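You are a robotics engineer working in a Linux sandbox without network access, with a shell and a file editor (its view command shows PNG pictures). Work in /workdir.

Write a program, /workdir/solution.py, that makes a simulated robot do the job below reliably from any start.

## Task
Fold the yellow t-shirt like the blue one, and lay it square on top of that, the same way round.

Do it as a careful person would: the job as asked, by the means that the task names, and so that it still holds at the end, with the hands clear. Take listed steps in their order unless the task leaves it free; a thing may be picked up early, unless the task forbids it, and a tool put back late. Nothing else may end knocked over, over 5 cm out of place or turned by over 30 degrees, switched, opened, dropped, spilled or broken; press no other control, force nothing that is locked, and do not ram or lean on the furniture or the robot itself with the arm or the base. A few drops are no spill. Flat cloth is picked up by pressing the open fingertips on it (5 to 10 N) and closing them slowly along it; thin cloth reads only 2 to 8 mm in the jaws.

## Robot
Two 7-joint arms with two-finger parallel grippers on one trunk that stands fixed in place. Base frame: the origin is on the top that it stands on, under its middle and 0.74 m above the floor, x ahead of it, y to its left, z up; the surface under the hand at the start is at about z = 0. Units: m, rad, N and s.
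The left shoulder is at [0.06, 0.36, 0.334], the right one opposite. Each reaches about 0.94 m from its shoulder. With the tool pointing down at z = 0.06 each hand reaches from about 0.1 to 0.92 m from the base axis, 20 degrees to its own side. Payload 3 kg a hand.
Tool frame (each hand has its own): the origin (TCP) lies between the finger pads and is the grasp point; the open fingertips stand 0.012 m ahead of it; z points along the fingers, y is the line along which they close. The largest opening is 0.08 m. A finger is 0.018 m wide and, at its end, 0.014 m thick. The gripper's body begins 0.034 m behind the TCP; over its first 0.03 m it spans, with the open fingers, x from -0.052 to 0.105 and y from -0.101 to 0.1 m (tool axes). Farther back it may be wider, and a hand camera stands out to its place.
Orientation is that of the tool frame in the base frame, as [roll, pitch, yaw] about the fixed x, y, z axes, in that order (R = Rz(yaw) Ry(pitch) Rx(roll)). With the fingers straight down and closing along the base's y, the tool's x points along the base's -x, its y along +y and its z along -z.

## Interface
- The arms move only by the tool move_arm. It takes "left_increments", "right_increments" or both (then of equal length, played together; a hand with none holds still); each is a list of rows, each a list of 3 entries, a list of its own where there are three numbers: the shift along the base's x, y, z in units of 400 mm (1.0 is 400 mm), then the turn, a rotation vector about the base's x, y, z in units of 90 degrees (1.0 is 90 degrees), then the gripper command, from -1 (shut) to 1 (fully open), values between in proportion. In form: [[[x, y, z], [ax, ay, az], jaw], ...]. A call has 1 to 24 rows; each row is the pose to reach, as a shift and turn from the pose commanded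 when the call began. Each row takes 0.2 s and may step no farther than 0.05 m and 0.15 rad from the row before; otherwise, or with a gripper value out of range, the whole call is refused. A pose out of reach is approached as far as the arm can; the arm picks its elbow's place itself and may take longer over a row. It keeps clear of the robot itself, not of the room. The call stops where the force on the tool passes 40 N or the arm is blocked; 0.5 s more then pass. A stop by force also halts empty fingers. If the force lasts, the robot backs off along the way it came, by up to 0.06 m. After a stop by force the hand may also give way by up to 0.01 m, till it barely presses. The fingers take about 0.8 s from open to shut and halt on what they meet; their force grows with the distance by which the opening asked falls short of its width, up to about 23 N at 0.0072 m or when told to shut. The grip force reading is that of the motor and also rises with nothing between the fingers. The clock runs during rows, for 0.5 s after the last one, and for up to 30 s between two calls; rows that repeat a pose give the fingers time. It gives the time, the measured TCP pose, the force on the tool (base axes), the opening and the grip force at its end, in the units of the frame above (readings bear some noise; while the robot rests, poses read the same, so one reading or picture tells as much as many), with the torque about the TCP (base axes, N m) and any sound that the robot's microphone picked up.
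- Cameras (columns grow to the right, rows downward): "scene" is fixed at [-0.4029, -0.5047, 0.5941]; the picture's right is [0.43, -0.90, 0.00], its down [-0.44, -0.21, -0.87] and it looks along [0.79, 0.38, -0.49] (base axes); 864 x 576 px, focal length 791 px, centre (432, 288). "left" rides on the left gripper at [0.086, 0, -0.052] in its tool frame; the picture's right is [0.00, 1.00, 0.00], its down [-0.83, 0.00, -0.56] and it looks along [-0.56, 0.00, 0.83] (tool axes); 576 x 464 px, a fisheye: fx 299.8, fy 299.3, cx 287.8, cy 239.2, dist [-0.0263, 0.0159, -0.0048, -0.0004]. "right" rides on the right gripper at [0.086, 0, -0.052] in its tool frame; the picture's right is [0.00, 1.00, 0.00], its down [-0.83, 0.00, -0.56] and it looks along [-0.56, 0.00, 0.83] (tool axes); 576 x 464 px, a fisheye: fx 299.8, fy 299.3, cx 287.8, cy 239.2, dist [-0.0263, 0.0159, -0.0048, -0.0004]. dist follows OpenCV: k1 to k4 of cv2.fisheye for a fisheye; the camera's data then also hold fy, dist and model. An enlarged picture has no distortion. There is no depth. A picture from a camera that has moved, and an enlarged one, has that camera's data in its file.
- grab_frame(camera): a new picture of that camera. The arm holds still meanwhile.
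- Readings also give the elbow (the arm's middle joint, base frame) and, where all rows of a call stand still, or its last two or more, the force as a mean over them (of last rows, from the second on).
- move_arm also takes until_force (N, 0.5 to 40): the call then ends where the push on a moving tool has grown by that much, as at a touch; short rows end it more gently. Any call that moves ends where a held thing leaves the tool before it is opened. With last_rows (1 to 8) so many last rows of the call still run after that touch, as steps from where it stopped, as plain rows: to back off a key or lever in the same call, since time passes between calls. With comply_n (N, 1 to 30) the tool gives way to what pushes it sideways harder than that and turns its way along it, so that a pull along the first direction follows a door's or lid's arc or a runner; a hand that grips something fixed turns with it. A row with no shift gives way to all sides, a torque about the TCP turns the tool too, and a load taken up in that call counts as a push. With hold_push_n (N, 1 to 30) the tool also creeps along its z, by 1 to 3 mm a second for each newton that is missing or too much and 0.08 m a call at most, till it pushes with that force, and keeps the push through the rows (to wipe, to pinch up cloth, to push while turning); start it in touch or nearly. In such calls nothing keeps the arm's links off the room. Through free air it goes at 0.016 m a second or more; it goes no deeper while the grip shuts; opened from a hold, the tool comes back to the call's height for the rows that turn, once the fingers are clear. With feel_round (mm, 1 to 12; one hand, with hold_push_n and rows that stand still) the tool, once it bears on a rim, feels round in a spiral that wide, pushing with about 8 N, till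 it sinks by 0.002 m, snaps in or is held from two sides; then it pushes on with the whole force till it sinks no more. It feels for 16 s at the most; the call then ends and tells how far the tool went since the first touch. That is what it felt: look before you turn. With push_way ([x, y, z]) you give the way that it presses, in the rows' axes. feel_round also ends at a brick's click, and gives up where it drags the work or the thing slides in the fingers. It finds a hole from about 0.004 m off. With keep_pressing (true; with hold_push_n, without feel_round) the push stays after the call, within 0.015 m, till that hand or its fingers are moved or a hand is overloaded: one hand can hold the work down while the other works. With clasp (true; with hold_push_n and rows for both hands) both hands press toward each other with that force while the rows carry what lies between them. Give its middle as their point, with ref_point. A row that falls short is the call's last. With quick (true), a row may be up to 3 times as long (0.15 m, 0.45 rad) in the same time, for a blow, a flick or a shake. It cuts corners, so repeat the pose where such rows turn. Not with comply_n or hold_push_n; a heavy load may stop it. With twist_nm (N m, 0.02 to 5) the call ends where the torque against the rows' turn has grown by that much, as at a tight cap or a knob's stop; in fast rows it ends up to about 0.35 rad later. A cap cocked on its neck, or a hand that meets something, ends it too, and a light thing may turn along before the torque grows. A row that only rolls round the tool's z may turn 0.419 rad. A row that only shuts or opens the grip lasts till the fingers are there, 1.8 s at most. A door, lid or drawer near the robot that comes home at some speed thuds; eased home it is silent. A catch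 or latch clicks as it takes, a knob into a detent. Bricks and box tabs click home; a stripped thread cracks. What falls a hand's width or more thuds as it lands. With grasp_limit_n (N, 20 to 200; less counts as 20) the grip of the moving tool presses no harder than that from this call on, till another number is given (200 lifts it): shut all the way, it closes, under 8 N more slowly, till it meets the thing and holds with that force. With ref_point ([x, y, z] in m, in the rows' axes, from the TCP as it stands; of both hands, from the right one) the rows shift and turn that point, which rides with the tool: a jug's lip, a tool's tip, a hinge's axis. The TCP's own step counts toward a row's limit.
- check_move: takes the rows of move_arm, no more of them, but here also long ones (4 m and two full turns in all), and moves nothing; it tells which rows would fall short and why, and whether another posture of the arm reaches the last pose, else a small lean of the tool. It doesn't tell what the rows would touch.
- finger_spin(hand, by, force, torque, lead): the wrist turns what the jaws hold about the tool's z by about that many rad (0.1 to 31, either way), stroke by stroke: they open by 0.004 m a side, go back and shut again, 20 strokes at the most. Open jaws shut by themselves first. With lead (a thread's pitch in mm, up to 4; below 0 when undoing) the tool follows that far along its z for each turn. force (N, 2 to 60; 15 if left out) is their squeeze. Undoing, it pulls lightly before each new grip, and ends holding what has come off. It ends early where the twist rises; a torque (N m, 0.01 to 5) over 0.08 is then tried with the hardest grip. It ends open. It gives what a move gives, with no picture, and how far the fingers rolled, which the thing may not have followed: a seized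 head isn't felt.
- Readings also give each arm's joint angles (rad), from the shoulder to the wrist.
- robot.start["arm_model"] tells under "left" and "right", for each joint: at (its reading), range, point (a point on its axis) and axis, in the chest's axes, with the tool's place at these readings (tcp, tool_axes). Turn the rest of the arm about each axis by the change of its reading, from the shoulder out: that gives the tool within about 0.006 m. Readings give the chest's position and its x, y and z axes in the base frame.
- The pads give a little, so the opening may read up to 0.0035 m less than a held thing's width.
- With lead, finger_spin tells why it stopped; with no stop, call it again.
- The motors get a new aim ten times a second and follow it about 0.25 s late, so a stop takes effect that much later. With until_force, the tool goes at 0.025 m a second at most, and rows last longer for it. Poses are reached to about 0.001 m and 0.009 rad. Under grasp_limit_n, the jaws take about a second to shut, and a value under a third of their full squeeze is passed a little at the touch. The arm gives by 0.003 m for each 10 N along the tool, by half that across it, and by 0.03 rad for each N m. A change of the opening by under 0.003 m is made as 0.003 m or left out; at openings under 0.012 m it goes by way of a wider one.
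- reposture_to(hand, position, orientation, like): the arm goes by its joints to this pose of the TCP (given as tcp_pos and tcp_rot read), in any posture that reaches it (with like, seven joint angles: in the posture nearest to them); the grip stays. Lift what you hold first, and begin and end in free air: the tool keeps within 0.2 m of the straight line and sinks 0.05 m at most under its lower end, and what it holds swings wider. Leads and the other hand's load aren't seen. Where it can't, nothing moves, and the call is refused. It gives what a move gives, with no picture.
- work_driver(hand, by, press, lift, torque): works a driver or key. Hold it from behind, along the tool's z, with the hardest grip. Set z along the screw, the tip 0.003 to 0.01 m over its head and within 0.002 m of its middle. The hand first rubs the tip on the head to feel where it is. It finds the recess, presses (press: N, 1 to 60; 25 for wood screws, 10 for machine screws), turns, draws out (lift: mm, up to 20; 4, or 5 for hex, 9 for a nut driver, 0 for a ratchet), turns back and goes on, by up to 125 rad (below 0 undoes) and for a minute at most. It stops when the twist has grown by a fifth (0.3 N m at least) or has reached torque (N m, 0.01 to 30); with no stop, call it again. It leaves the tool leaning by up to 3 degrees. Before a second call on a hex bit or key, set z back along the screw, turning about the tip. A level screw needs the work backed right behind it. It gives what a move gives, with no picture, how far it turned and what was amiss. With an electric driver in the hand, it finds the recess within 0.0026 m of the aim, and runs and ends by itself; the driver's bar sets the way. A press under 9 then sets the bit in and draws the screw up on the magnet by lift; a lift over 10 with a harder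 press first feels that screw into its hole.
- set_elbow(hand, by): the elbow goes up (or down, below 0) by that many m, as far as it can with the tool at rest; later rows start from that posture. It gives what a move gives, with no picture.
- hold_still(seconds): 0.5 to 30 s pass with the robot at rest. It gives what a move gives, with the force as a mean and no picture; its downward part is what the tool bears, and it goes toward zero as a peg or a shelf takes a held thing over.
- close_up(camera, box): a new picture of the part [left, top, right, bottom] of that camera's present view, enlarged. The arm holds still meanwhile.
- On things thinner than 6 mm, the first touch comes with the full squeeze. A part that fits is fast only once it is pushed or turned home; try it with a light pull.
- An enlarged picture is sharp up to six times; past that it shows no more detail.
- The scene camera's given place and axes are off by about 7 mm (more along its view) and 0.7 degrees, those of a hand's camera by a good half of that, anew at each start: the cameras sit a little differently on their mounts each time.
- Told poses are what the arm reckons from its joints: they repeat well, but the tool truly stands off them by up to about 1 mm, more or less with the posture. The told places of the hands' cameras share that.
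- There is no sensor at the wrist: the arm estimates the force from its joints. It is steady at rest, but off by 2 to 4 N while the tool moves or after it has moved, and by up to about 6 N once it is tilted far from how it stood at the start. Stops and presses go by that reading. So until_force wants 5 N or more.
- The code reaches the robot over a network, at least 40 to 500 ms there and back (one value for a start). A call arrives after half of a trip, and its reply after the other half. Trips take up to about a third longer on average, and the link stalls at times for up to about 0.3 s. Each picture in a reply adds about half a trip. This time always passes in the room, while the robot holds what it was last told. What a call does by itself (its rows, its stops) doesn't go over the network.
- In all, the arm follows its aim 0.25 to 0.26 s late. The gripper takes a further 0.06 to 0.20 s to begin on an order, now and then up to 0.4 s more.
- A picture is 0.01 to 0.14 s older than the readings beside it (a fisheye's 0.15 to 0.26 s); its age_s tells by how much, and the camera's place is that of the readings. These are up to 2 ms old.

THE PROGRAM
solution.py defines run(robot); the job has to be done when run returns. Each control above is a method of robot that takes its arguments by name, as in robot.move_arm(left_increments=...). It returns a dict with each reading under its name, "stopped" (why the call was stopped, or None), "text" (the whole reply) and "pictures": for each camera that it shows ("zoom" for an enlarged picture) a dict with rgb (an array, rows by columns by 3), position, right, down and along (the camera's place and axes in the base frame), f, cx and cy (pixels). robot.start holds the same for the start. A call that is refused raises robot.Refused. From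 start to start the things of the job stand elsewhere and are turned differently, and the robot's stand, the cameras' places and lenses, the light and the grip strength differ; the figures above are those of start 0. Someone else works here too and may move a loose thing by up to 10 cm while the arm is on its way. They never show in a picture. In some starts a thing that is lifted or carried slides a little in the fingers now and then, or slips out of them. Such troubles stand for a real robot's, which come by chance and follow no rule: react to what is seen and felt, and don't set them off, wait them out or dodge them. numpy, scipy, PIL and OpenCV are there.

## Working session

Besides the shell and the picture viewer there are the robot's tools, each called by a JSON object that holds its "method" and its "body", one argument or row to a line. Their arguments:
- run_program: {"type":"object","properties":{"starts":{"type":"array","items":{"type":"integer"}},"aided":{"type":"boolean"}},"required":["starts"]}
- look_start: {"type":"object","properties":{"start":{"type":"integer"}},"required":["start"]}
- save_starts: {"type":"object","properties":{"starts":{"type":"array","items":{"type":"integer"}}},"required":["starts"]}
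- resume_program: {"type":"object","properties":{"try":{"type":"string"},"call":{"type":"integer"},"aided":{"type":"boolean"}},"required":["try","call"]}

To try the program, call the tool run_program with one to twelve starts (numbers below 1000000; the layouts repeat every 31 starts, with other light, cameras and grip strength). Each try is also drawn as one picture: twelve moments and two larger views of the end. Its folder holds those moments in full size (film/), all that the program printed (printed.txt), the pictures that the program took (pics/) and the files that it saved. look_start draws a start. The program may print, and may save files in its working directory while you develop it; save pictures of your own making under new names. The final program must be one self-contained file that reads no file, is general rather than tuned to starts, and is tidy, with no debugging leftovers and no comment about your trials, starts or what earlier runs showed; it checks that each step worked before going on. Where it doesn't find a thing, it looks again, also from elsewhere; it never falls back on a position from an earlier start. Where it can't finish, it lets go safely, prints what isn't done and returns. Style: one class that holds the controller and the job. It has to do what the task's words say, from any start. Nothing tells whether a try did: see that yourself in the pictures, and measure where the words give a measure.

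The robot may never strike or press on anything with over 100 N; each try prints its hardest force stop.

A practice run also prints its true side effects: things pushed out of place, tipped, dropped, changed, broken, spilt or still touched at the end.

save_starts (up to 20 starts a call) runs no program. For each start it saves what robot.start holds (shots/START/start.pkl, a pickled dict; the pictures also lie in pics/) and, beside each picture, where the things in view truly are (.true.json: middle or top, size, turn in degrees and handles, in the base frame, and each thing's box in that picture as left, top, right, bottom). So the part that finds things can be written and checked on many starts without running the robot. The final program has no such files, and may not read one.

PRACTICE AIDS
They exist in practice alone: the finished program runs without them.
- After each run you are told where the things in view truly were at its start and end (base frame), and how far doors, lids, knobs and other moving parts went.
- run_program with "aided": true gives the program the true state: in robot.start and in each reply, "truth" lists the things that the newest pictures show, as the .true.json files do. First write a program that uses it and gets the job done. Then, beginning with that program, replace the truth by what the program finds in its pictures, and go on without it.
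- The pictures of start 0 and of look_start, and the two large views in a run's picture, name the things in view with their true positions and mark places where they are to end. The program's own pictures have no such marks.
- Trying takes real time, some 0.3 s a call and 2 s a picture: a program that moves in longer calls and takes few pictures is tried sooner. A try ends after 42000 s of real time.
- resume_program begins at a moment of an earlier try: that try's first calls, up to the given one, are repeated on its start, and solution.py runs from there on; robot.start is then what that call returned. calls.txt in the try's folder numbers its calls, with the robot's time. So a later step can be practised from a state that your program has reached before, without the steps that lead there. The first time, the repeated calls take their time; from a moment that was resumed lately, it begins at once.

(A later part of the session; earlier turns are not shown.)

```bash
cd /workdir && cp -r src tmp/src_033 && wc -l src/* && cat src/00_head.py src/10_arm.py
```

```text
  125 src/00_head.py
  203 src/10_arm.py
  111 src/20_sight.py
  137 src/25_shirt.py
  270 src/30_cloth.py
  469 src/40_job.py
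 1315 total
"""Shake out a crumpled t-shirt, fold it like the blue one and lay it on that pile."""
from collections import namedtuple
from itertools import product

import cv2
import numpy as np
from scipy import ndimage
from scipy.optimize import least_squares
from scipy.spatial.transform import Rotation

HANDS = ("left", "right")
SIDE = {"left": 1.0, "right": -1.0}
OTHER = {"left": "right", "right": "left"}

# The right arm with all joints at zero, from its shoulder; the left one is its mirror image.
SHOULDER = np.array([0.06, -0.36, 0.334])
JOINT_POINTS = np.array([[0, 0, 0], [0, 0, 0], [0, 0, 0.316], [0.0825, 0, 0.316], [0, 0, 0.7], [0, 0, 0.7],
                         [-0.088, 0, 0.907]])
JOINT_LOW = np.array([-2.7, -1.6, -2.0, 0.75, -2.7, -0.4, -3.5])
JOINT_HIGH = np.array([2.7, 1.6, 2.0, 2.93, 2.7, 3.0, 1.95])
# Balls that cover an arm: the joint that carries each, its offset from that joint's point, its radius.
BALLS = np.array([
    [0, 0, 0, -0.27, 0.09], [0, 0, 0, -0.13, 0.065], [0, 0, 0.065, 0, 0.065], [0, 0, -0.065, 0, 0.065],
    [1, 0, 0, 0.11, 0.075], [1, 0, 0, 0.21, 0.062], [2, 0.0825, 0.06, 0, 0.062], [2, 0.0825, -0.06, 0, 0.062],
    [3, -0.0825, 0, 0.09, 0.062], [4, 0, 0, -0.2, 0.068], [4, 0, 0, -0.1, 0.085], [4, 0, 0.075, -0.01, 0.052],
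    [4, 0, -0.075, -0.01, 0.052], [5, 0, 0, 0, 0.055], [5, -0.088, 0, -0.015, 0.055], [6, 0, 0, -0.135, 0.06],
    [6, 0, 0.068, -0.067, 0.04], [6, 0, -0.068, -0.067, 0.04], [6, -0.012, 0, -0.06, 0.042],
    [6, 0.086, 0, -0.056, 0.033], [6, 0, 0, -0.012, 0.024]])
TRUNK_BALLS, WRIST_BALLS, HAND_BALLS = slice(0, 5), slice(11, None), slice(16, 20)
MAST = np.array([-0.04, 0.0])
TIP = 0.012
FINGERS_DOWN = np.diag([-1.0, 1.0, -1.0])

# How dearly a hand's yaw, tilt and roll may depart from those asked.
LOOSE, HOLDING, PINCHING, AIMING = (0.1, 0.4, 0.4), (1.5, 1.0, 1.0), (2.0, 2.6, 60.0), (2.0, 10.0, 10.0)

# The grid of all top views, and the heights of the floor and of the pile's top.
CELL = 0.002
MAP = np.stack(np.meshgrid(np.arange(0.0, 0.72, CELL), np.arange(-1.0, 1.0, CELL), indexing="ij"), 2)
FLOOR, PILE_TOP = -0.74, 0.04

# The flat shirt, as depth below the collar's tips and distance from the middle line.
LENGTH = 0.425
COLLAR = np.array([[0.014, 0.06], [0.0, 0.051], [0.012, 0.0], [0.0, -0.051], [0.014, -0.06]])
SHOULDER_SEAM, ARMPIT = np.array([0.043, 0.135]), np.array([0.183, 0.15])
SLEEVE_EDGES = np.array([[0.015, 0.042], [0.072, 0.1]])
SHOULDER_GRIP, SLEEVE_GRIP = np.array([0.05, 0.096]), np.array([0.088, 0.178])
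NECKLINE = ((0.062, 0.045), (0.079, 0.059))

# The folded shirt's width between the creases at its collar end and at its hem.
WIDTHS = (0.168, 0.16)
# The way over which a folded shirt that is drawn by a corner swings in behind it, but for a third.
TRAILER = 0.18

# A folded shirt, with the heading of its collar end; a flat one, with the axes of its depth and side as rows of frame.
Box = namedtuple("Box", "middle heading length width")
Lie = namedtuple("Lie", "collar frame shape corners error")
# Where cloth is laid: the middle of the hands that lay it, the heading in which it trails, and how awkward that is.
Spot = namedtuple("Spot", "middle heading cost")
# A pinch: where, the line along which the jaws close, their gap, the height under the cloth, whether the finger at
# the back of that line keeps its place, the roll that sets the other finger lower, and the least that it must catch.
Grip = namedtuple("Grip", "place out gap level anchored roll least", defaults=(0.0, True, 0.0, 0.0008))


def unit(v):
    v = np.asarray(v, float)
    return v / (np.linalg.norm(v) + 1e-12)


def heading(v):
    return float(np.arctan2(v[1], v[0]))


def along(angle):
    return np.array([np.cos(angle), np.sin(angle)])


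def left_of(v):
    return v[..., ::-1] * [-1, 1]


def axes_of(angle):
    """The matrix that turns level vectors by that angle."""
    return np.column_stack([along(angle), along(angle + np.pi / 2)])


def wrap(angle):
    return (angle + np.pi) % (2 * np.pi) - np.pi


def tool_axes(angles):
    """The tool's axes for yaw, tilt (about the closing line) and roll; all zero is fingers down, camera behind."""
    angles = np.asarray(angles, float)
    turns = Rotation.from_euler("ZYX", angles.reshape(-1, 3)).as_matrix()
    return (turns @ FINGERS_DOWN).reshape(angles.shape + (3,))


class Trouble(Exception):
    """A step did not go as meant; it is tried again from a fresh look."""


class Mess(Trouble):
    """The shirt is not in the shape that a step needs; it has to be shaken out anew."""


class NoWay(Trouble):
    """A planned move is not safe, and nothing has moved."""


class ShirtFolder:
    """The controller of both arms and the job. A pose is x, y, z, yaw, tilt, roll and the jaws' opening."""

    def __init__(self, robot):
        self.robot = robot
        self.state = robot.start
        self.pose = {}
        self.opening = {h: 0.08 for h in HANDS}
        self.walls = np.array([-0.21, 0.62, -0.56, 0.56])
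        self.room = np.ones(MAP.shape[:2])
        self.table = self.pile = self.shirt_at = self.collar = None
        self.chance = np.random.default_rng(0)
        self.read(robot.start)

    def trace(self, *words, **things):
        pass

    # ------------------------------------------------------------------ moving

    def read(self, reply):
        """Take over a reply's readings, with each yaw counted as the wrist has wound it."""
        self.state = reply
        for h in HANDS:
            place, joints = np.array(reply[h + "_tcp_pos"], float), reply[h + "_joint angles"]
            axes = Rotation.from_euler("xyz", reply[h + "_tcp_rot"]).as_matrix()
            angles = Rotation.from_matrix(axes @ FINGERS_DOWN).as_euler("ZYX")
            wound = heading(place[:2] - self.shoulder(h)) + SIDE[h] * joints[6]
            angles[0] = wound + wrap(angles[0] - wound)
            self.pose[h] = np.r_[place, angles, self.opening[h]]
        return reply

    @staticmethod
    def shoulder(hand):
        return SHOULDER[:2] * [1, -SIDE[hand]]

    def send(self, rows, **options):
        """One call of move_arm through the poses rows[hand]."""
        for h, poses in rows.items():
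            shifts = (poses[:, :3] - self.pose[h][:3]) / 0.4
            turns = Rotation.from_matrix(tool_axes(poses[:, 3:6]) @ tool_axes(self.pose[h][3:6]).T).as_rotvec()
            jaws = np.clip(poses[:, 6] / 0.04 - 1, -1, 1)
            options[h + "_increments"] = [[s.tolist(), (t / (np.pi / 2)).tolist(), float(j)]
                                          for s, t, j in zip(shifts, turns, jaws)]
            self.opening[h] = float(poses[-1, 6])
        return self.read(self.robot.move_arm(**options))

    def follow(self, route, step=0.045):
        """Move through the poses route[hand], both hands in step; step is the way per row, for each leg."""
        chains = {h: np.vstack([self.pose[h], poses]) for h, poses in route.items()}
        legs = np.abs(np.diff(np.stack(list(chains.values())), axis=1))
        counts = np.maximum(np.linalg.norm(legs[..., :3], axis=2) / step, legs[..., 3:6].sum(2) / 0.14).max(0)
        rows = {h: self.spread(chain, np.ceil(counts + 1e-6).astype(int)) for h, chain in chains.items()}
        total = len(next(iter(rows.values())))
        for part in np.array_split(np.arange(total), -(-total // 24)):
            reply = self.send({h: poses[part] for h, poses in rows.items()})
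            if reply["stopped"]:
                raise Trouble(reply["stopped"])
            if any(np.linalg.norm(self.pose[h][:3] - rows[h][part[-1], :3]) > 0.02 for h in rows):
                self.trace("short", [line for line in reply["text"].splitlines() if "reach" in line])
                raise Trouble("a hand fell short of its way")

    @staticmethod
    def spread(chain, counts):
        """The poses along a chain (second last axis) with counts[i] steps on leg i."""
        legs = np.repeat(np.arange(len(counts)), counts)
        share = np.concatenate([np.arange(1, n + 1) / n for n in counts])[:, None]
        return chain[..., legs, :] * (1 - share) + chain[..., legs + 1, :] * share

    # ---------------------------------------------------------------- planning

    @staticmethod
    def links(joints):
        """Each joint's point and axes for a batch of right-arm postures; the last point is the TCP."""
        x, y, z = (np.tile(axis, (len(joints), 1)) for axis in np.eye(3))
        point, points, frames = np.tile(SHOULDER, (len(joints), 1)), [], []
        for i, (dx, _, dz) in enumerate(np.diff(JOINT_POINTS, axis=0, prepend=0)):
            point = point + dx * x + dz * z
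            c, s = np.cos(joints[:, i:i + 1]), np.sin(joints[:, i:i + 1])
            if i % 2:
                x, z = c * x - s * z, s * x + c * z
            else:
                x, y = c * x + s * y, c * y - s * x
            points.append(point)
            frames.append(np.stack([x, y, z], 2))
        return np.stack(points, 1), np.stack(frames, 1)

    def foresee(self, hand, poses):
        """The joints, the balls and the tool's lag as the arm follows each of a batch of ways by least motion."""
        flip = -SIDE[hand]
        places, axes = poses[..., :3] * [1, flip, 1], tool_axes(poses[..., 3:6] * [flip, 1, flip])
        joints = np.tile(self.state[hand + "_joint angles"], (len(poses), 1))
        points, frames = self.links(joints)
        carrier, way = BALLS[:, 0].astype(int), []
        for i in range(poses.shape[1]):
            hinges = frames[:, np.arange(7), :, [2, 1, 2, 1, 2, 1, 2]].swapaxes(0, 1)
            slope = np.concatenate([np.cross(hinges, points[:, 6:] - points), hinges], 2)
            turn = axes[:, i] @ frames[:, 6].swapaxes(1, 2)
            twist = (turn - turn.swapaxes(1, 2))[:, [2, 0, 1], [1, 2, 0]] / 2
            miss = np.concatenate([places[:, i] - points[:, 6], twist], 1)[..., None]
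            joints = joints + (slope @ np.linalg.solve(slope.swapaxes(1, 2) @ slope + 2e-4 * np.eye(6), miss))[..., 0]
            points, frames = self.links(joints)
            balls = points[:, carrier] + (frames[:, carrier] * BALLS[:, None, 1:4]).sum(3)
            way.append((joints, balls * [1, flip, 1], np.linalg.norm(places[:, i] - points[:, 6], axis=1)))
        return [np.stack(part, 1) for part in zip(*way)]

    def faults(self, ways):
        """How far, in metres, each step of a batch of ways comes within the margins of each kind of danger."""
        def gaps(a, b, radii_a, radii_b):
            squares = (a * a).sum(3)[..., None] + (b * b).sum(3)[..., None, :] - 2 * a @ b.swapaxes(2, 3)
            return (np.sqrt(np.abs(squares)) - radii_b).min(3) - radii_a

        radii, found, bodies = BALLS[:, 4], [], []
        for h in HANDS:
            if h not in ways:
                bodies.append(self.foresee(h, self.pose[h][None, None])[1])
                continue
            joints, balls, lag = self.foresee(h, ways[h])
            x, y, z = np.moveaxis(balls, 3, 0)
            ground = np.maximum(0, PILE_TOP - self.room_at(balls[..., :2]))
            ground += 0.025 * (self.room_at(ways[h][..., None, :2]) == 0)
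            room = np.minimum.reduce([x - self.walls[0], self.walls[1] - x, y - self.walls[2], self.walls[3] - y])
            found += [0.15 * np.maximum(JOINT_LOW - joints, joints - JOINT_HIGH), lag[..., None] - 0.006,
                      2 * (radii + 0.006 - room)[..., 4:], radii + 0.055 - np.hypot(x - MAST[0], y - MAST[1]),
                      radii + 0.075 - np.linalg.norm(balls - [0, 0, 0.06], axis=3),
                      np.maximum(radii + 0.008 - z, radii + ground - z)[..., HAND_BALLS],
                      0.025 - gaps(balls[:, :, WRIST_BALLS], balls[:, :, TRUNK_BALLS], radii[WRIST_BALLS],
                                   radii[TRUNK_BALLS])]
            bodies.append(balls)
        found.append(1.5 * (0.025 - gaps(*bodies, radii, radii)))
        return np.stack([np.linalg.norm(np.maximum(f, 0), axis=2) for f in found], 2)

    def leanings(self, route, weights):
        """First guesses at the hands' turns: none, wrists drawn back into easy reach, and wrists leaning apart too."""
        guesses = np.zeros((3,) + weights.shape)
        for i, (h, poses) in enumerate(route.items()):
            arm = poses[:, :2] - self.shoulder(h)
            radius = np.linalg.norm(arm, axis=1, keepdims=True)
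            span = np.hypot(radius - 0.088, poses[:, 2:3] - 0.127)
            gap = poses[:, :2] - route.get(OTHER[h], poses)[:, :2]
            reaching = arm / radius * (np.clip(span, 0.27, 0.68) - span) / 0.2
            parting = 2 * gap * (np.linalg.norm(gap, axis=1, keepdims=True) < 0.22)
            for guess, lean in zip(guesses[1:], (reaching, reaching + parting)):
                ahead = along(poses[:, 3]).T
                guess[i, :, 1] = 1.2 * (lean * ahead).sum(1)
                guess[i, :, 2] = -(lean * left_of(ahead)).sum(1) * (weights[i, :, 2] < 20)
        return guesses

    def ease(self, route, stiffness, rounds, scatter=False):
        """Turn the hands of a route as little as keeps the arms clear; gives route, cost and worst fault."""
        hands = list(route)
        chains = np.stack([np.vstack([self.pose[h], route[h]]) for h in hands])
        legs = np.abs(np.diff(chains, axis=1))
        lengths = np.linalg.norm(legs[..., :3], axis=2)
        counts = np.ceil(np.maximum(lengths / 0.05, legs[..., 3:6].sum(2) / 0.25).max(0) + 1e-6).astype(int)
        weights = np.array([stiffness[h] for h in hands], float)
        steady = 0.08 / (lengths[:, 1:, None] + 0.02)
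        present = self.faults({h: self.pose[h][None, None] for h in hands})

        def errors(turns):
            tried = np.repeat(chains[None], len(turns), 0)
            tried[:, :, 1:, 3:6] += turns
            faults = self.faults({h: self.spread(tried[:, i], counts) for i, h in enumerate(hands)})
            faults = np.maximum(faults - present * 0.7 ** np.arange(faults.shape[1])[:, None], 0)
            parts = (turns * weights, np.diff(turns, axis=2) * steady, 80 * faults)
            return np.concatenate([p.reshape(len(turns), -1) for p in parts], 1), faults.max((1, 2)), tried

        def best_of(options):
            found = errors(options)
            best = np.argmin((found[0] ** 2).sum(1))
            return options[best], *(part[best] for part in found)

        def random_turns(count):
            knots = self.chance.normal(0, 0.35, (count, len(hands), 4, 3)) * self.chance.random((count, len(hands), 1, 1))
            return ndimage.zoom(knots, (1, 1, weights.shape[1] / 4, 1), order=1) * (weights < 20)

        guesses = self.leanings(route, weights)
        turns, error, worst, tried = best_of(np.repeat(guesses, 30, 0) + 1.5 * random_turns(90) if scatter else guesses)
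        nudges = 0.02 * np.eye(turns.size).reshape((-1,) + turns.shape)
        stuck = False
        for _ in range(rounds):
            if worst < 0.001 and not turns.any() or stuck and worst < 0.008:
                break
            if stuck:
                moves = random_turns(120)
            else:
                slope = (errors(turns + nudges)[0] - error) / 0.02
                moves = np.array([np.linalg.solve(slope @ slope.T + damping * np.eye(turns.size), -slope @ error)
                                  for damping in (0.01, 0.3, 2, 10, 60, 400)])
            before = error @ error
            moves = np.clip(moves, -0.5, 0.5).reshape((-1,) + turns.shape)
            turns, error, worst, tried = best_of(np.concatenate([turns[None], turns + moves]))
            stuck = error @ error > 0.98 * before or error @ error > 0.9 * before and worst > 0.02 and not stuck
        return {h: tried[i, 1:] for i, h in enumerate(hands)}, error @ error + 0.004 * counts.sum() + (worst / 0.006) ** 2, worst

    def plan(self, route, stiffness, detour, patience):
        """The cost and the best form of a route; with a detour to its start, the hands may be turned by half turns."""
        route = {h: np.array(poses, float) for h, poses in route.items()}
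        choices = []
        for h, poses in route.items():
            arm = np.arctan2(*(poses[:, :2] - self.shoulder(h)).T[::-1])
            middle = np.mean(arm - poses[:, 3]) - 0.78 * SIDE[h]
            choices.append(sorted(np.pi * np.arange(-6, 7), key=lambda turn: abs(turn - middle))[:2] if detour else [0.0])
        variants = [{h: poses * [1, 1, 1, 1, np.cos(turn), np.cos(turn), 1] + turn * np.eye(7)[3]
                     for (h, poses), turn in zip(route.items(), choice)} for choice in product(*choices)]
        if detour:
            variants = [{h: np.vstack([self.between(h, self.pose[h], poses[0]), poses]) for h, poses in variant.items()}
                        for variant in variants]
        if len(variants) > 2:
            variants.sort(key=lambda variant: self.ease(variant, stiffness, 3)[1])
        eased, totals = [], np.zeros(len(variants))
        for attempt in range(patience * len(variants)):
            i = attempt if attempt < len(variants) else self.chance.choice(np.argsort(totals)[:2 + attempt % 3])
            eased.append(self.ease(variants[i], stiffness, 18, scatter=attempt >= len(variants)))
            totals[i] = min(totals[i] or np.inf, eased[-1][1])
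            best, cost, worst = min(eased, key=lambda found: found[1])
            if attempt >= detour and worst < 0.009 and (patience == 1 or cost < 9 + 0.3 * attempt):
                break
        self.trace("plan", cost=cost, worst=worst)
        return (cost if worst < 0.02 else np.inf), best
```

```bash
cd /workdir && cat src/20_sight.py src/25_shirt.py
```

```text
    # ------------------------------------------------------------------ seeing

    def photo(self, hand):
        return self.robot.grab_frame(camera=hand)["pictures"][hand]

    @staticmethod
    def sample(picture, points):
        """The picture's colours at a sheet of points in the base frame; black where it does not show them."""
        x, y, z = ((points - picture["position"]) @ np.array(picture[axis]) for axis in ("right", "down", "along"))
        radius = np.hypot(x, y) + 1e-9
        angle = np.minimum(np.arctan2(radius, z), 1.5)
        if picture.get("model") == "fisheye":
            bent = angle * np.polyval(np.r_[picture["dist"][::-1], 1], angle ** 2) + 9 * (angle > 1.0)
        else:
            bent = np.tan(angle)
        u = picture["cx"] - 0.5 + picture["f"] * bent * x / radius
        v = picture["cy"] - 0.5 + picture.get("fy", picture["f"]) * bent * y / radius
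        return cv2.remap(picture["rgb"], u.astype(np.float32), v.astype(np.float32), cv2.INTER_LINEAR)

    def top_view(self, picture, height):
        """The picture as a map of the level plane at that height."""
        return self.sample(picture, np.dstack([MAP, np.full(MAP.shape[:2], height)]))

    @staticmethod
    def tints(image):
        """Redness, yellowness and brightness, as logarithms so that shade does not change the first two."""
        red, green, blue = np.moveaxis(np.log(cv2.GaussianBlur(image.astype(np.float32), (0, 0), 0.7) + 4), 2, 0)
        return red - green, green - blue, green

    @staticmethod
    def largest(mask):
        """The largest patch of a mask, without its holes."""
        labels, count = ndimage.label(ndimage.binary_opening(mask, iterations=1))
        if not count:
            return labels > 0
        return ndimage.binary_fill_holes(labels == 1 + np.argmax(np.bincount(labels.ravel())[1:]))

    def yellow(self, image):
        redness, yellowness, _ = self.tints(image)
        core = self.largest((yellowness > 0.72) & (redness < 0.5))
        if core.sum() < 100:
            return core & False
        return self.largest((yellowness > np.median(yellowness[core]) - 0.33) & (redness < 0.55)
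                            & ndimage.binary_dilation(core, iterations=10))

    def blue(self, image):
        redness, yellowness, _ = self.tints(image)
        return (redness < -0.15) & (yellowness < -0.02) & (redness + yellowness < -0.35)

    def map_table(self, pictures):
        """Find the table's edges, the walls beyond them and the room left between the things on it."""
        view = np.where(MAP[..., 1:] > 0, *(self.top_view(pictures[h], 0.0) for h in HANDS))
        redness, _, brightness = self.tints(view)
        x, y = MAP[:, 0, 0], MAP[0, :, 1]
        shirt = ndimage.binary_dilation(self.yellow(view), iterations=5)
        for h in HANDS:
            half = SIDE[h] * y > 0
            redness[:, half] -= np.median(redness[np.ix_((x > 0.15) & (x < 0.45), half & (np.abs(y) < 0.45))])
        wood = (np.abs(ndimage.uniform_filter(redness, 5)) < 0.085) & (brightness > 2.5)
        top = wood | shirt | ndimage.binary_dilation(self.largest(self.blue(view)), iterations=12)

        def edge(places, share, start):
            beyond = places[(places > start) & (share < 0.4)]
            return beyond.min() if beyond.size else places.max()

        far = edge(x, top[:, np.abs(y) < 0.45].mean(1), 0.3)
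        across = top[(x > 0.15) & (x < far - 0.02)].mean(0)
        left, right = edge(y, across, 0.4), -edge(-y, across, 0.4)
        self.table = np.array([far, right, left])
        front = 1.0 if far < 0.56 and self.floor_shows(pictures, far) else far
        self.walls = np.array([min(far - 0.725, -0.2), front, right - 0.02, left + 0.02])
        inside = (x < far - 0.01)[:, None] & (y > right + 0.01) & (y < left - 0.01)
        things = ndimage.binary_opening(inside & ~wood & ~shirt, iterations=4)
        self.room = ndimage.distance_transform_edt(~things & (self.beyond(self.pile, MAP) > 0)) * CELL

    def room_at(self, points):
        """How far points on the table are from the nearest thing."""
        cells = np.moveaxis((np.atleast_2d(points) - MAP[0, 0]) / CELL, -1, 0)
        return ndimage.map_coordinates(self.room, cells, order=0, mode="nearest")

    def floor_shows(self, pictures, far):
        """Whether both cameras see the same floor beyond the table's far edge, so that no wall stands there."""
        eye = np.mean([pictures[h]["position"] for h in HANDS], 0)
        start = eye[0] + (far + 0.015 - eye[0]) * (eye[2] - FLOOR) / eye[2]
        floor = np.stack(np.meshgrid(start + np.arange(0, 0.26, 0.004), np.arange(-0.6, 0.6, 0.004), FLOOR,
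                                     indexing="ij"), 3)[:, :, 0]
        grains = []
        for h in HANDS:
            brightness = self.tints(self.sample(pictures[h], floor))[2]
            grains.append(np.clip(brightness - cv2.GaussianBlur(brightness, (0, 0), 4), -0.05, 0.05))
        match = cv2.matchTemplate(grains[0], grains[1][8:-8, 8:-8], cv2.TM_CCOEFF_NORMED).max()
        self.trace("floor", match=match)
        return match > 0.22

    def find_pile(self, picture):
        """The rectangle round the blue shirt, whose collar end is the one with seams; None unless all of it shows."""
        view = self.top_view(picture, PILE_TOP - 0.004)
        whole = self.largest(self.blue(view))
        mask = ndimage.binary_opening(whole, iterations=5)
        if mask.sum() * CELL ** 2 < 0.03:
            return None
        _, sides, angle = cv2.minAreaRect(MAP[mask].astype(np.float32))
        box = self.fit_box(mask, np.radians(angle + 90 * (sides[1] > sides[0])))
        brightness = self.tints(view)[2]
        lines = np.maximum(cv2.GaussianBlur(brightness, (0, 0), 3) - cv2.GaussianBlur(brightness, (0, 0), 1), 0)
        ahead, aside = np.moveaxis((MAP - box.middle) @ axes_of(box.heading), 2, 0)
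        ends = [np.mean(lines[(np.abs(way * ahead - box.length / 2 + 0.05) < 0.025) & (np.abs(aside) < 0.045)] ** 2)
                for way in (1, -1)]
        self.trace("pile", ends=np.sqrt(ends))
        return self.bounds(whole & (self.beyond(box, MAP) < 0.014), wrap(box.heading + np.pi * (ends[1] > ends[0])))

    # ----------------------------------------------------------- reading shapes

    @staticmethod
    def outline(mask):
        """The points round a patch, in order and about 4 mm apart."""
        contour = max(cv2.findContours(mask.astype(np.uint8), cv2.RETR_EXTERNAL, cv2.CHAIN_APPROX_NONE)[0], key=len)
        return MAP[contour[::2, 0, 1], contour[::2, 0, 0]]

    @staticmethod
    def tip_of(mask, way):
        """The point of a patch that lies farthest along a way, and the way in which the patch points there."""
        points = MAP[mask]
        tip = points[np.argmax(points @ way)]
        return tip, unit(tip - points[np.linalg.norm(points - tip, axis=1) < 0.05].mean(0))

    @staticmethod
    def end_of(points, way):
        """Where two lines just inside a patch's sides, the left one first, leave its end that lies along a way."""
        axes = axes_of(heading(way))
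        depth, side = (points @ axes).T
        lines = np.percentile(side[np.abs(depth - np.percentile(depth, 99.5) + 0.055) < 0.015], [99, 1]) + [-0.015, 0.015]
        return np.array([axes @ [depth[np.abs(side - line) < 0.006].max(), line] for line in lines])

    @staticmethod
    def distances(points, corners):
        """From each point to the nearest side of a polygon."""
        sides = np.roll(corners, -1, 0) - corners
        offsets = points[:, None] - corners
        share = np.clip((offsets * sides).sum(2) / ((sides * sides).sum(1) + 1e-12), 0, 1)
        return np.linalg.norm(offsets - share[..., None] * sides, axis=2).min(1)

    @staticmethod
    def far_sleeve(far_pit, swing, sleeve):
        """The outline, as depth and side, from the far armpit round the sleeve and along the collar."""
        shoulder, armpit = SHOULDER_SEAM + [0, far_pit - ARMPIT[1]], np.array([ARMPIT[0], far_pit])
        cuff = [root + sleeve * axes_of(swing) @ edge for root, edge in zip((armpit, shoulder), SLEEVE_EDGES)]
        return [armpit, *cuff, shoulder, *COLLAR]

    def fit_outline(self, mask, outline, guesses, leeway):
        """The outline(*shape), lying across in front of the robot with its neck either way, that best matches a patch.

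        Each guess is a usual shape and how far it lies turned."""
        rim, leeway = self.outline(mask)[::2], np.array(leeway)
        outside = ndimage.distance_transform_edt(~mask) * CELL
        model = outline(*guesses[0][0])
        counts = np.ceil(np.linalg.norm(np.roll(model, -1, 0) - model, axis=1) / 0.03).astype(int)

        def frame(angle, side):
            return axes_of(angle).T * [[1], [side]]

        def placed(values, side):
            corners = values[:2] + outline(*values[3:]) @ frame(values[2], side)
            return corners, self.spread(np.vstack([corners, corners[:1]]), counts)

        def misses(values, side, usual):
            corners, marks = placed(values, side)
            back = ndimage.map_coordinates(outside, ((marks - MAP[0, 0]) / CELL).T, order=1, mode="nearest")
            strain = (values[3:] - usual) / leeway
            return np.r_[self.distances(rim, corners), back, 0.005 * strain * (1 + strain ** 2)]

        fits = []
        for (usual, slant), side, turn, shift in product(guesses, (1, -1), (-0.25, 0.0, 0.25), (0.0, 0.02)):
            start = np.r_[0, 0, turn - side * (np.pi / 2 + slant), usual]
            start[:2] = rim.mean(0) - placed(start, side)[1].mean(0) + [shift, 0]
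            fits.append((least_squares(misses, start, args=(side, usual), loss="soft_l1", f_scale=0.003, max_nfev=15,
                                       x_scale=np.r_[0.02, 0.02, 0.1, leeway]), side))
        fit, side = min(fits, key=lambda f: f[0].cost)
        self.trace("fits", costs=np.array([1e3 * min(f.cost for f, s in fits if s == k) for k in (1, -1)]))
        return Lie(fit.x[:2], frame(fit.x[2], side), fit.x[3:], placed(fit.x, side)[0],
                   np.sqrt(np.sum(fit.fun ** 2) / len(rim)))

    def fit_slanting(self, mask):
        """The shirt lying doubled along the line from its far hem corner to its near cuff or shoulder."""
        def outline(hem_depth, hem_side, end_depth, end_side, swing, sleeve, flap_turn, flap):
            hem, end = np.array([hem_depth, hem_side]), np.array([end_depth, end_side])
            other_hem = hem + flap * along(2 * heading(end - hem) + np.pi / 2 + flap_turn)
            return np.array([hem, *self.far_sleeve(ARMPIT[1], swing, sleeve),
                             (0.036, max(0.75 * end_side, -SHOULDER_SEAM[1])), end, hem, other_hem, end])

        guesses = [((LENGTH - 0.02, ARMPIT[1] + 0.01, *end, 0.0, 1.06, 0.0, 0.28), slant)
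                   for end, slant in (((0.1, -0.23), 0.87), ((0.03, -0.14), 0.65))]
        return self.fit_outline(mask, outline, guesses, (0.035, 0.03, 0.03, 0.035, 0.2, 0.12, 0.15, 0.02))

    def fit_flat(self, mask):
        """The shirt lying flat with its near side folded in."""
        def outline(near_top, near_hem, far_pit, far_hem, near_length, far_length, swing, sleeve):
            shoulder = np.interp(near_top, (COLLAR[0, 1], SHOULDER_SEAM[1]), (COLLAR[0, 0], SHOULDER_SEAM[0]))
            return np.array([(near_length, -near_hem), (far_length, far_hem), *self.far_sleeve(far_pit, swing, sleeve),
                             (shoulder, -near_top)])

        return self.fit_outline(mask, outline, [((0.095, 0.095, ARMPIT[1], ARMPIT[1], LENGTH, LENGTH, 0.0, 0.9), 0.0)],
                                (0.03, 0.05, 0.015, 0.045, 0.03, 0.03, 0.25, 0.5))

    def neckline(self, picture, collar, frame, height, arc=(-1.25, 1.25)):
        """How clearly the deep front neckline shows at a collar whose depth and side run along frame's rows."""
        grid = np.stack(np.meshgrid(np.arange(-0.03, 0.13, 0.001), np.arange(-0.1, 0.1, 0.001), indexing="ij"), 2)
        image = self.sample(picture, np.dstack([collar + grid @ frame, np.full(grid.shape[:2], height)]))
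        brightness = np.log(image.astype(np.float32).mean(2) + 4)
        dd, dn, nn = (ndimage.gaussian_filter(brightness, 2.0, order) for order in ((2, 0), (1, 1), (0, 2)))
        shifts = np.stack(np.meshgrid(np.arange(-20, 21), np.arange(-20, 21)), 2).reshape(-1, 1, 2)
        angles = np.linspace(*arc, 40)
        scores = []
        for deep, wide in NECKLINE:
            line = np.column_stack([0.012 + (deep - 0.012) * np.cos(angles), wide * np.sin(angles)])
            d, n = (normal := np.array([wide * np.cos(angles), (deep - 0.012) * np.sin(angles)])) / np.hypot(*normal)
            cells = tuple(np.moveaxis(np.round((line - grid[0, 0]) / 0.001).astype(int) + shifts, 2, 0))
            scores.append(np.clip(d * d * dd[cells] + 2 * d * n * dn[cells] + n * n * nn[cells], -0.004, 0.004).mean(1))
        score = np.mean(scores, 0) / 0.004
        return score.max(), shifts[np.argmax(score), 0] * 0.001

    def fit_box(self, mask, collar):
        """The rectangle that best matches a folded shirt whose collar end has about that heading."""
        rim = self.outline(mask)
        angle = np.radians(cv2.minAreaRect(rim.astype(np.float32))[2])
        angle = collar + (angle - collar + np.pi / 4) % (np.pi / 2) - np.pi / 4
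        spans = np.ptp(np.percentile(MAP[mask] @ axes_of(angle), [2, 98], axis=0), axis=0)
        fit = least_squares(lambda v: self.beyond(Box(v[:2], *v[2:]), rim), np.r_[MAP[mask].mean(0), angle, spans],
                            loss="soft_l1", f_scale=0.003, x_scale=[1, 1, 10, 1, 1])
        return Box(fit.x[:2], *fit.x[2:])

    @staticmethod
    def bounds(mask, angle):
        """The least rectangle with that heading that holds a patch."""
        low, high = np.percentile(MAP[mask] @ axes_of(angle), [0.03, 99.97], axis=0)
        return Box(axes_of(angle) @ (low + high) / 2, angle, *(high - low))

    @staticmethod
    def beyond(box, points):
        """How far points lie outside a rectangle; below zero inside."""
        return (np.abs((points - box.middle) @ axes_of(box.heading)) - [box.length / 2, box.width / 2]).max(-1)

    @staticmethod
    def rim_of(box):
        """The corners and the sides' middles of a rectangle, in order."""
        shares = np.array([[1, 1], [0, 1], [-1, 1], [-1, 0], [-1, -1], [0, -1], [1, -1], [1, 0]]) / 2
        return box.middle + shares * [box.length, box.width] @ axes_of(box.heading).T
```

```bash
cd /workdir && cat src/30_cloth.py
```

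```text
    # ------------------------------------------------------------ hands at work

    def at(self, hand, place, height, yaw=None, tilt=0.0, opening=None):
        """A pose for a hand; yaw and opening stay as they are unless given."""
        now = self.pose[hand]
        return np.array([*place[:2], height, now[3] if yaw is None else yaw, tilt, 0.0,
                         now[6] if opening is None else opening])

    def go(self, route, stiffness, step=0.045):
        """Plan and follow a route whose poses have the same stiffness for both hands."""
        self.follow(self.clear([(route, stiffness)]), step)

    def clear(self, options, detour=False, easy=1.2, patience=1):
        """The planned form of the first easy one of some routes, or else of the easiest."""
        least, best = np.inf, None
        for route, stiffness in options:
            cost, eased = self.plan(route, {h: stiffness for h in route}, detour, patience)
            if cost < least:
                least, best = cost, eased
            if least < easy * len(route) ** 2:
                break
        if best is None:
            raise NoWay("no clear way for the arms")
        return best

    def reach(self, hand, place, least=0.33):
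        """How awkward a place on the table is for a hand: 0 where it is neither too near nor too far."""
        radius = np.linalg.norm(np.asarray(place) - self.shoulder(hand), axis=-1)
        crowding = 0.24 - np.linalg.norm(np.asarray(place) - self.shoulder(OTHER[hand]), axis=-1)
        return np.maximum(0, np.maximum.reduce([least - radius, radius - 0.77, crowding]))

    def between(self, hand, first, last):
        """A pose halfway between two, turned much like the lower one, that keeps away from the hand's shoulder."""
        pose = (first + last) / 2
        pose[3] += 0.35 * (last[3] - first[3]) * np.sign(first[2] - last[2])
        arm = pose[:2] - self.shoulder(hand)
        pose[:2] += unit(arm) * max(0, 0.4 - np.linalg.norm(arm))
        return pose

    def parking(self, places, levels):
        """Routes that raise the hands to look down at places: both at once, or either of them first."""
        route = {}
        for h, pose in self.pose.items():
            risen = np.r_[pose[:2], max(pose[2], min(pose[2] + 0.05, 0.14)), pose[3:]]
            end = self.at(h, places[h], levels[h], yaw=0.0, tilt=0.87 - levels[h], opening=0.08)
            if np.abs(end - pose).max() > 0.025:
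                route[h] = [risen, self.between(h, risen, end), end]
        options = [(route, [HOLDING, LOOSE, AIMING])]
        if len(route) == 2:
            options += [({h: poses[:1] * 2 + poses[1:] if h == late else poses + poses[-1:] for h, poses in route.items()},
                         [HOLDING, LOOSE, LOOSE, AIMING]) for late in HANDS]
        return options

    def park(self, over=None, height=0.52):
        """Raise both hands to look down, each at its half of the table or one of them at a place; gives that hand."""
        low, high = self.walls[2:] + [0.19, -0.19]
        places, near = {h: (0.38, np.clip(0.34 * SIDE[h], low, high)) for h in HANDS}, None
        if over is not None:
            near = HANDS[int(over[1] < np.clip(0, low + 0.42, high - 0.42))]
            places[near] = (np.clip(over[0] + 0.03, 0.36, 0.42), np.clip(over[1], low, high))
            places[OTHER[near]] = (0.38, np.clip(-SIDE[near] * max(0.34, 0.42 - SIDE[near] * over[1]), low, high))
        for attempt in range(3):
            options = self.parking(places, {h: height if h == near else 0.52 for h in HANDS})
            try:
                if options[0][0]:
                    self.follow(self.clear(options, patience=1 + 2 * attempt))
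                break
            except NoWay:
                if attempt == 2:
                    raise
                self.free_arms()
        for h in HANDS:
            if abs(self.state[h + "_joint angles"][2]) > 0.5:
                self.straighten(h, self.pose[h])
        return near

    def free_arms(self):
        """Bring each hand by itself, turned as it may, to open air in front of its shoulder."""
        for h in sorted(HANDS, key=lambda h: -self.pose[h][2]):
            ends = [self.at(h, (x, y * SIDE[h]), z) for x, y, z in product((0.38, 0.3), (0.22, 0.32), (0.4, 0.25))]
            try:
                self.follow(self.clear([({h: [self.at(h, self.pose[h], max(self.pose[h][2], 0.12)), end]}, [LOOSE] * 2)
                                        for end in ends]))
                self.straighten(h, self.pose[h])
            except NoWay:
                pass

    def straighten(self, hand, pose):
        """Go to a pose by the joints, with the elbow upright."""
        turn = heading(pose[:2] - self.shoulder(hand)) * -SIDE[hand]
        orientation = Rotation.from_matrix(tool_axes(pose[3:6])).as_euler("xyz")
        try:
            self.read(self.robot.reposture_to(hand=hand, position=pose[:3].tolist(), orientation=orientation.tolist(),
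                                              like=[turn, -0.4, 0, 2.0, 0, 2.0, turn]))
        except self.robot.Refused:
            pass

    def approach(self, options, **effort):
        """The route for the best of some options, each the hands' grips and ways onward (x, y, z, turn, roll)."""
        routes = []
        for grips, ways in options:
            route = {}
            for h, grip in grips.items():
                yaw = heading(grip.out) + np.pi / 2
                route[h] = [np.array([*grip.place, height, yaw, 0.0, grip.roll, grip.gap])
                            for height in (max(grip.level, PILE_TOP) + 0.05, grip.level + TIP + 0.004)]
                route[h] += [np.array([*row[:3], yaw + row[3], 0.0, sum(row[4:]), 0.0]) for row in ways.get(h, ())]
            routes.append((route, [LOOSE, HOLDING, PINCHING] + [HOLDING] * (len(route[h]) - 2)))
        try:
            return self.clear(routes, True, **effort)
        except NoWay:
            if any(self.holds(h) for h in HANDS):
                raise
            self.park()
            return self.clear(routes, True, **effort)

    def press(self, route, push=7.0):
        """Go down an approach, and lower the open fingertips till they bear on the cloth or skim the bare table."""
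        self.follow({h: poses[:2] for h, poses in route.items()})
        idle = {h: self.state[h + "_ft_force"][2] for h in route}
        shares = np.linspace(0, 1, 7)[1:, None]
        goals = {h: poses[2] + [0, 0, 0.002, 0, 0, 0, 0] for h, poses in route.items()}
        lowest = {h: 0.0015 + np.abs(tool_axes(goal[3:6])[2]) @ [0.009, goal[6] / 2 + 0.01, TIP] for h, goal in goals.items()}
        touched = self.send({h: self.pose[h] + shares * (goals[h] - self.pose[h]) for h in route}, until_force=8)["stopped"]
        if max(self.pose[h][2] - goals[h][2] for h in route) > 0.016:
            raise Trouble("something stands under a hand")
        drops = {h: 0.001 if touched else 0.0048 for h in route}
        for _ in range(7):
            rows = {h: self.pose[h] - np.outer([0.6, 1.0], min(drop, self.pose[h][2] - lowest[h]) * np.eye(7)[2])
                    for h, drop in drops.items()}
            stopped = self.send(rows)["stopped"]
            pushes = {h: self.state[h + "_ft_force"][2] - idle[h] for h in route}
            self.trace("press", z=np.array([self.pose[h][2] for h in route]) * 1000, push=np.array(list(pushes.values())))
            drops = {h: np.clip((push - now) * 0.0004, -0.003, 0.003) for h, now in pushes.items()
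                     if now > 1.7 * push or now < 0.6 * push and self.pose[h][2] > lowest[h] + 0.0002}
            if stopped or not drops:
                return

    def either_hand(self, grip, way):
        """The options for one hand's work, the hand that reaches better first."""
        places = np.vstack([grip.place, way[:, :2]])
        hands = sorted(HANDS, key=lambda h: self.reach(h, places).max() + self.reach(h, grip.place, 0.42) - 0.02 * SIDE[h] * places[:, 1].mean())
        return [({h: grip}, {h: way}) for h in hands]

    def take(self, *options, **effort):
        """Pinch the cloth as in the best of the options; gives the poses of the ways onward."""
        route = self.approach(options, **effort)
        grips = next(grips for grips, _ in options if grips.keys() == route.keys()
                     and all(np.allclose(grips[h].place, route[h][1, :2]) for h in grips))
        self.press(route)
        rows, steps = {}, int(max(grip.gap for grip in grips.values()) / 0.009)
        for h, grip in grips.items():
            rows[h] = np.tile(self.pose[h], (steps + 2, 1))
            rows[h][:, 6] = np.r_[np.linspace(grip.gap, 0.0125, steps + 1)[1:], 0, 0]
            shares = np.minimum(1 - rows[h][:, 6] / grip.gap, 0.85)
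            rows[h][:, :2] -= np.outer(shares * (grip.gap / 2 if grip.anchored else 0.003), grip.out)
        if self.send(rows)["stopped"]:
            self.release(grips, 0.0)
        self.trace("pinched")
        if not all(self.holds(h, grip.least) for h, grip in grips.items()):
            self.put({h: self.pose[h] + np.outer([0, 1], [*(0.03 * grip.out), 0.03, 0, 0, 0, 0]) for h, grip in grips.items()})
            raise Trouble("a pinch caught too little")
        return {h: poses[3:] for h, poses in route.items()}

    def holds(self, hand, least=0.0008):
        return self.opening[hand] == 0 and least < self.state[hand + "_width"] < 0.025

    def release(self, hands, opening=0.04):
        self.send({h: np.r_[self.pose[h][:6], opening][None] for h in hands})

    @staticmethod
    def and_off(way, sweep=0.04):
        """A way with one more row, that far on and 3 cm up, for the hand to leave by."""
        way = np.vstack([way, way[-1]])
        way[-1, :3] += [*(sweep * unit(way[-2, :2] - way[-4, :2])), 0.03]
        return way

    def put(self, route, step=0.025):
        """Follow a route, and open the jaws on its last leg, so that the pinched edge falls forward."""
        self.follow({h: poses[:-1] for h, poses in route.items()}, step)
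        shares = np.tile([0, 0, 0.1, 0.45, 0.8, 1.0], (7, 1)).T
        shares[:, 2] **= 3
        rows = {h: self.pose[h] + shares * np.clip(poses[-1] - poses[-2], -0.15, 0.15) for h, poses in route.items()}
        self.send({h: np.column_stack([poses[:, :6], np.full(len(poses), 0.025)]) for h, poses in rows.items()})

    def let_go(self):
        """Bring whatever hangs from the hands down to the table, and open them."""
        high = sorted((h for h in HANDS if self.holds(h) and self.pose[h][2] > 0.1), key=lambda h: abs(self.pose[h][1]))
        for h in HANDS:
            if self.opening[h] < 0.02 and h not in high[:1]:
                self.release([h])
        for h in high[:1]:
            spot = self.free_spot()
            try:
                self.go({h: [self.at(h, spot, max(self.pose[h][2], 0.3)), self.at(h, spot - [0.04, 0], 0.08)]}, [LOOSE] * 2)
            except Trouble:
                pass
            self.shirt_at = self.pose[h][:2]
            self.release([h])

    def free_spot(self):
        """A free place on the table that both hands reach well."""
        spots = np.column_stack([np.full(41, 0.38), np.linspace(-0.2, 0.2, 41)])
        middle = np.clip(0, *(self.walls[2:] + [0.55, -0.55]))
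        return spots[np.argmax(np.minimum(self.room_at(spots), 0.15) - 0.2 * np.abs(spots[:, 1] - middle))]

    def stretch(self, limit):
        """Draw the hands apart, to a limit or till the cloth is taut; gives their distance without the stretch."""
        hand = min(HANDS, key=lambda h: abs(self.pose[h][1]))
        apart = self.pose[hand][:3] - self.pose[OTHER[hand]][:3]
        way = np.r_[limit * unit(apart) - apart, 0, 0, 0, 0]
        self.send({hand: self.pose[hand] + np.outer(np.linspace(0, 1, 7)[1:], way)}, until_force=5)
        self.trace("state", span=np.linalg.norm(self.pose["left"][:3] - self.pose["right"][:3]))
        if not all(self.holds(h) for h in HANDS):
            raise Mess("the shirt slipped from the fingers")
        return 0.93 * np.linalg.norm(self.pose["left"][:3] - self.pose["right"][:3])

    @staticmethod
    def placed(middles, angles, point):
        """A point, given as ahead and to the left, of each of many things that lie at those places and headings."""
        ahead = along(angles).T
        return middles + point[0] * ahead + point[1] * left_of(ahead)

    def find_spot(self, span, trail, cloth, wanted):
        """Where to lay cloth held by two hands: their middle and the heading in which it trails away from them.

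        cloth lists its points as distance outward and to the left, and how far each may lie past the table's edge;
        both hands should reach the point wanted."""
        x, y, angle = (g.ravel() for g in np.meshgrid(np.arange(0.15, 0.4, 0.01), np.arange(-0.6, 0.6, 0.01),
                                                      np.arange(-0.3, 0.31, 0.05)))
        middles = np.column_stack([x, y])
        cost = 0.04 * angle ** 2 + 0.01 * np.abs(y) - 0.1 * np.minimum(x, 0.3)
        cost += 0.4 * sum(self.reach(h, self.placed(middles, angle, wanted)) for h in HANDS)
        far, right, left = self.table
        for *point, overhang in cloth:
            points = self.placed(middles, angle, point)
            cost += np.maximum(0, 0.035 - self.room_at(points))
            cost += np.maximum(0, points[:, 0] - min(far + overhang, self.walls[1] - 0.05))
        for h in HANDS:
            end, start = (self.placed(middles, angle, (outward, SIDE[h] * span / 2)) for outward in (0.02, trail))
            near, wide = (np.linalg.norm(points - self.shoulder(h), axis=1) for points in (end, start))
            cost += 0.3 * self.reach(h, end) + np.maximum(0, 0.25 - near) + 0.5 * np.maximum(0, wide - 0.74)
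            cost += np.maximum(0, start[:, 0] - self.walls[1] + 0.06)
            cost += 2 * np.maximum(0, np.maximum(end[:, 1] - left, right - end[:, 1]) + 0.09)
        best = np.argmin(cost)
        self.trace("spot", x=x[best], y=y[best], angle=angle[best], cost=cost[best])
        return Spot(middles[best], angle[best], cost[best])

    def laying(self, spot, span, depth, turn):
        """The hands' way, as rows of x, y, z, turn, that hangs cloth free and trails it onto the table at a spot."""
        way = {}
        for h in HANDS:
            end = spot.middle + axes_of(spot.heading) @ [0, SIDE[h] * span / 2]
            first = min(depth + 0.04, (self.walls[1] - 0.06 - end[0]) / np.cos(spot.heading))
            stations = [(first - 0.02, depth + 0.07), (first, depth + 0.015), (0.85 * first, 0.8 * depth), (0.05, 0.04),
                        (0.02, 0.022)]
            way[h] = [(*(end + outward * along(spot.heading)), height, turn) for outward, height in stations]
        return way

    def lay(self, spot, span, depth):
        """Lay down what the two hands hold, and let go."""
        turn = wrap(spot.heading + np.pi / 2 - heading(self.pose["left"][:2] - self.pose["right"][:2]))
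        way = self.laying(spot, span, depth, turn)
        route = {h: [self.at(h, row, row[2], self.pose[h][3] + row[3]) for row in way[h]] for h in HANDS}
        route = self.clear([(route, [stiffness] * 5) for stiffness in (HOLDING, LOOSE)])
        self.follow({h: poses[:1] for h, poses in route.items()}, 0.04)
        self.trace("hanging")
        self.follow({h: poses[1:] for h, poses in route.items()}, 0.03)
        self.release(route)
```

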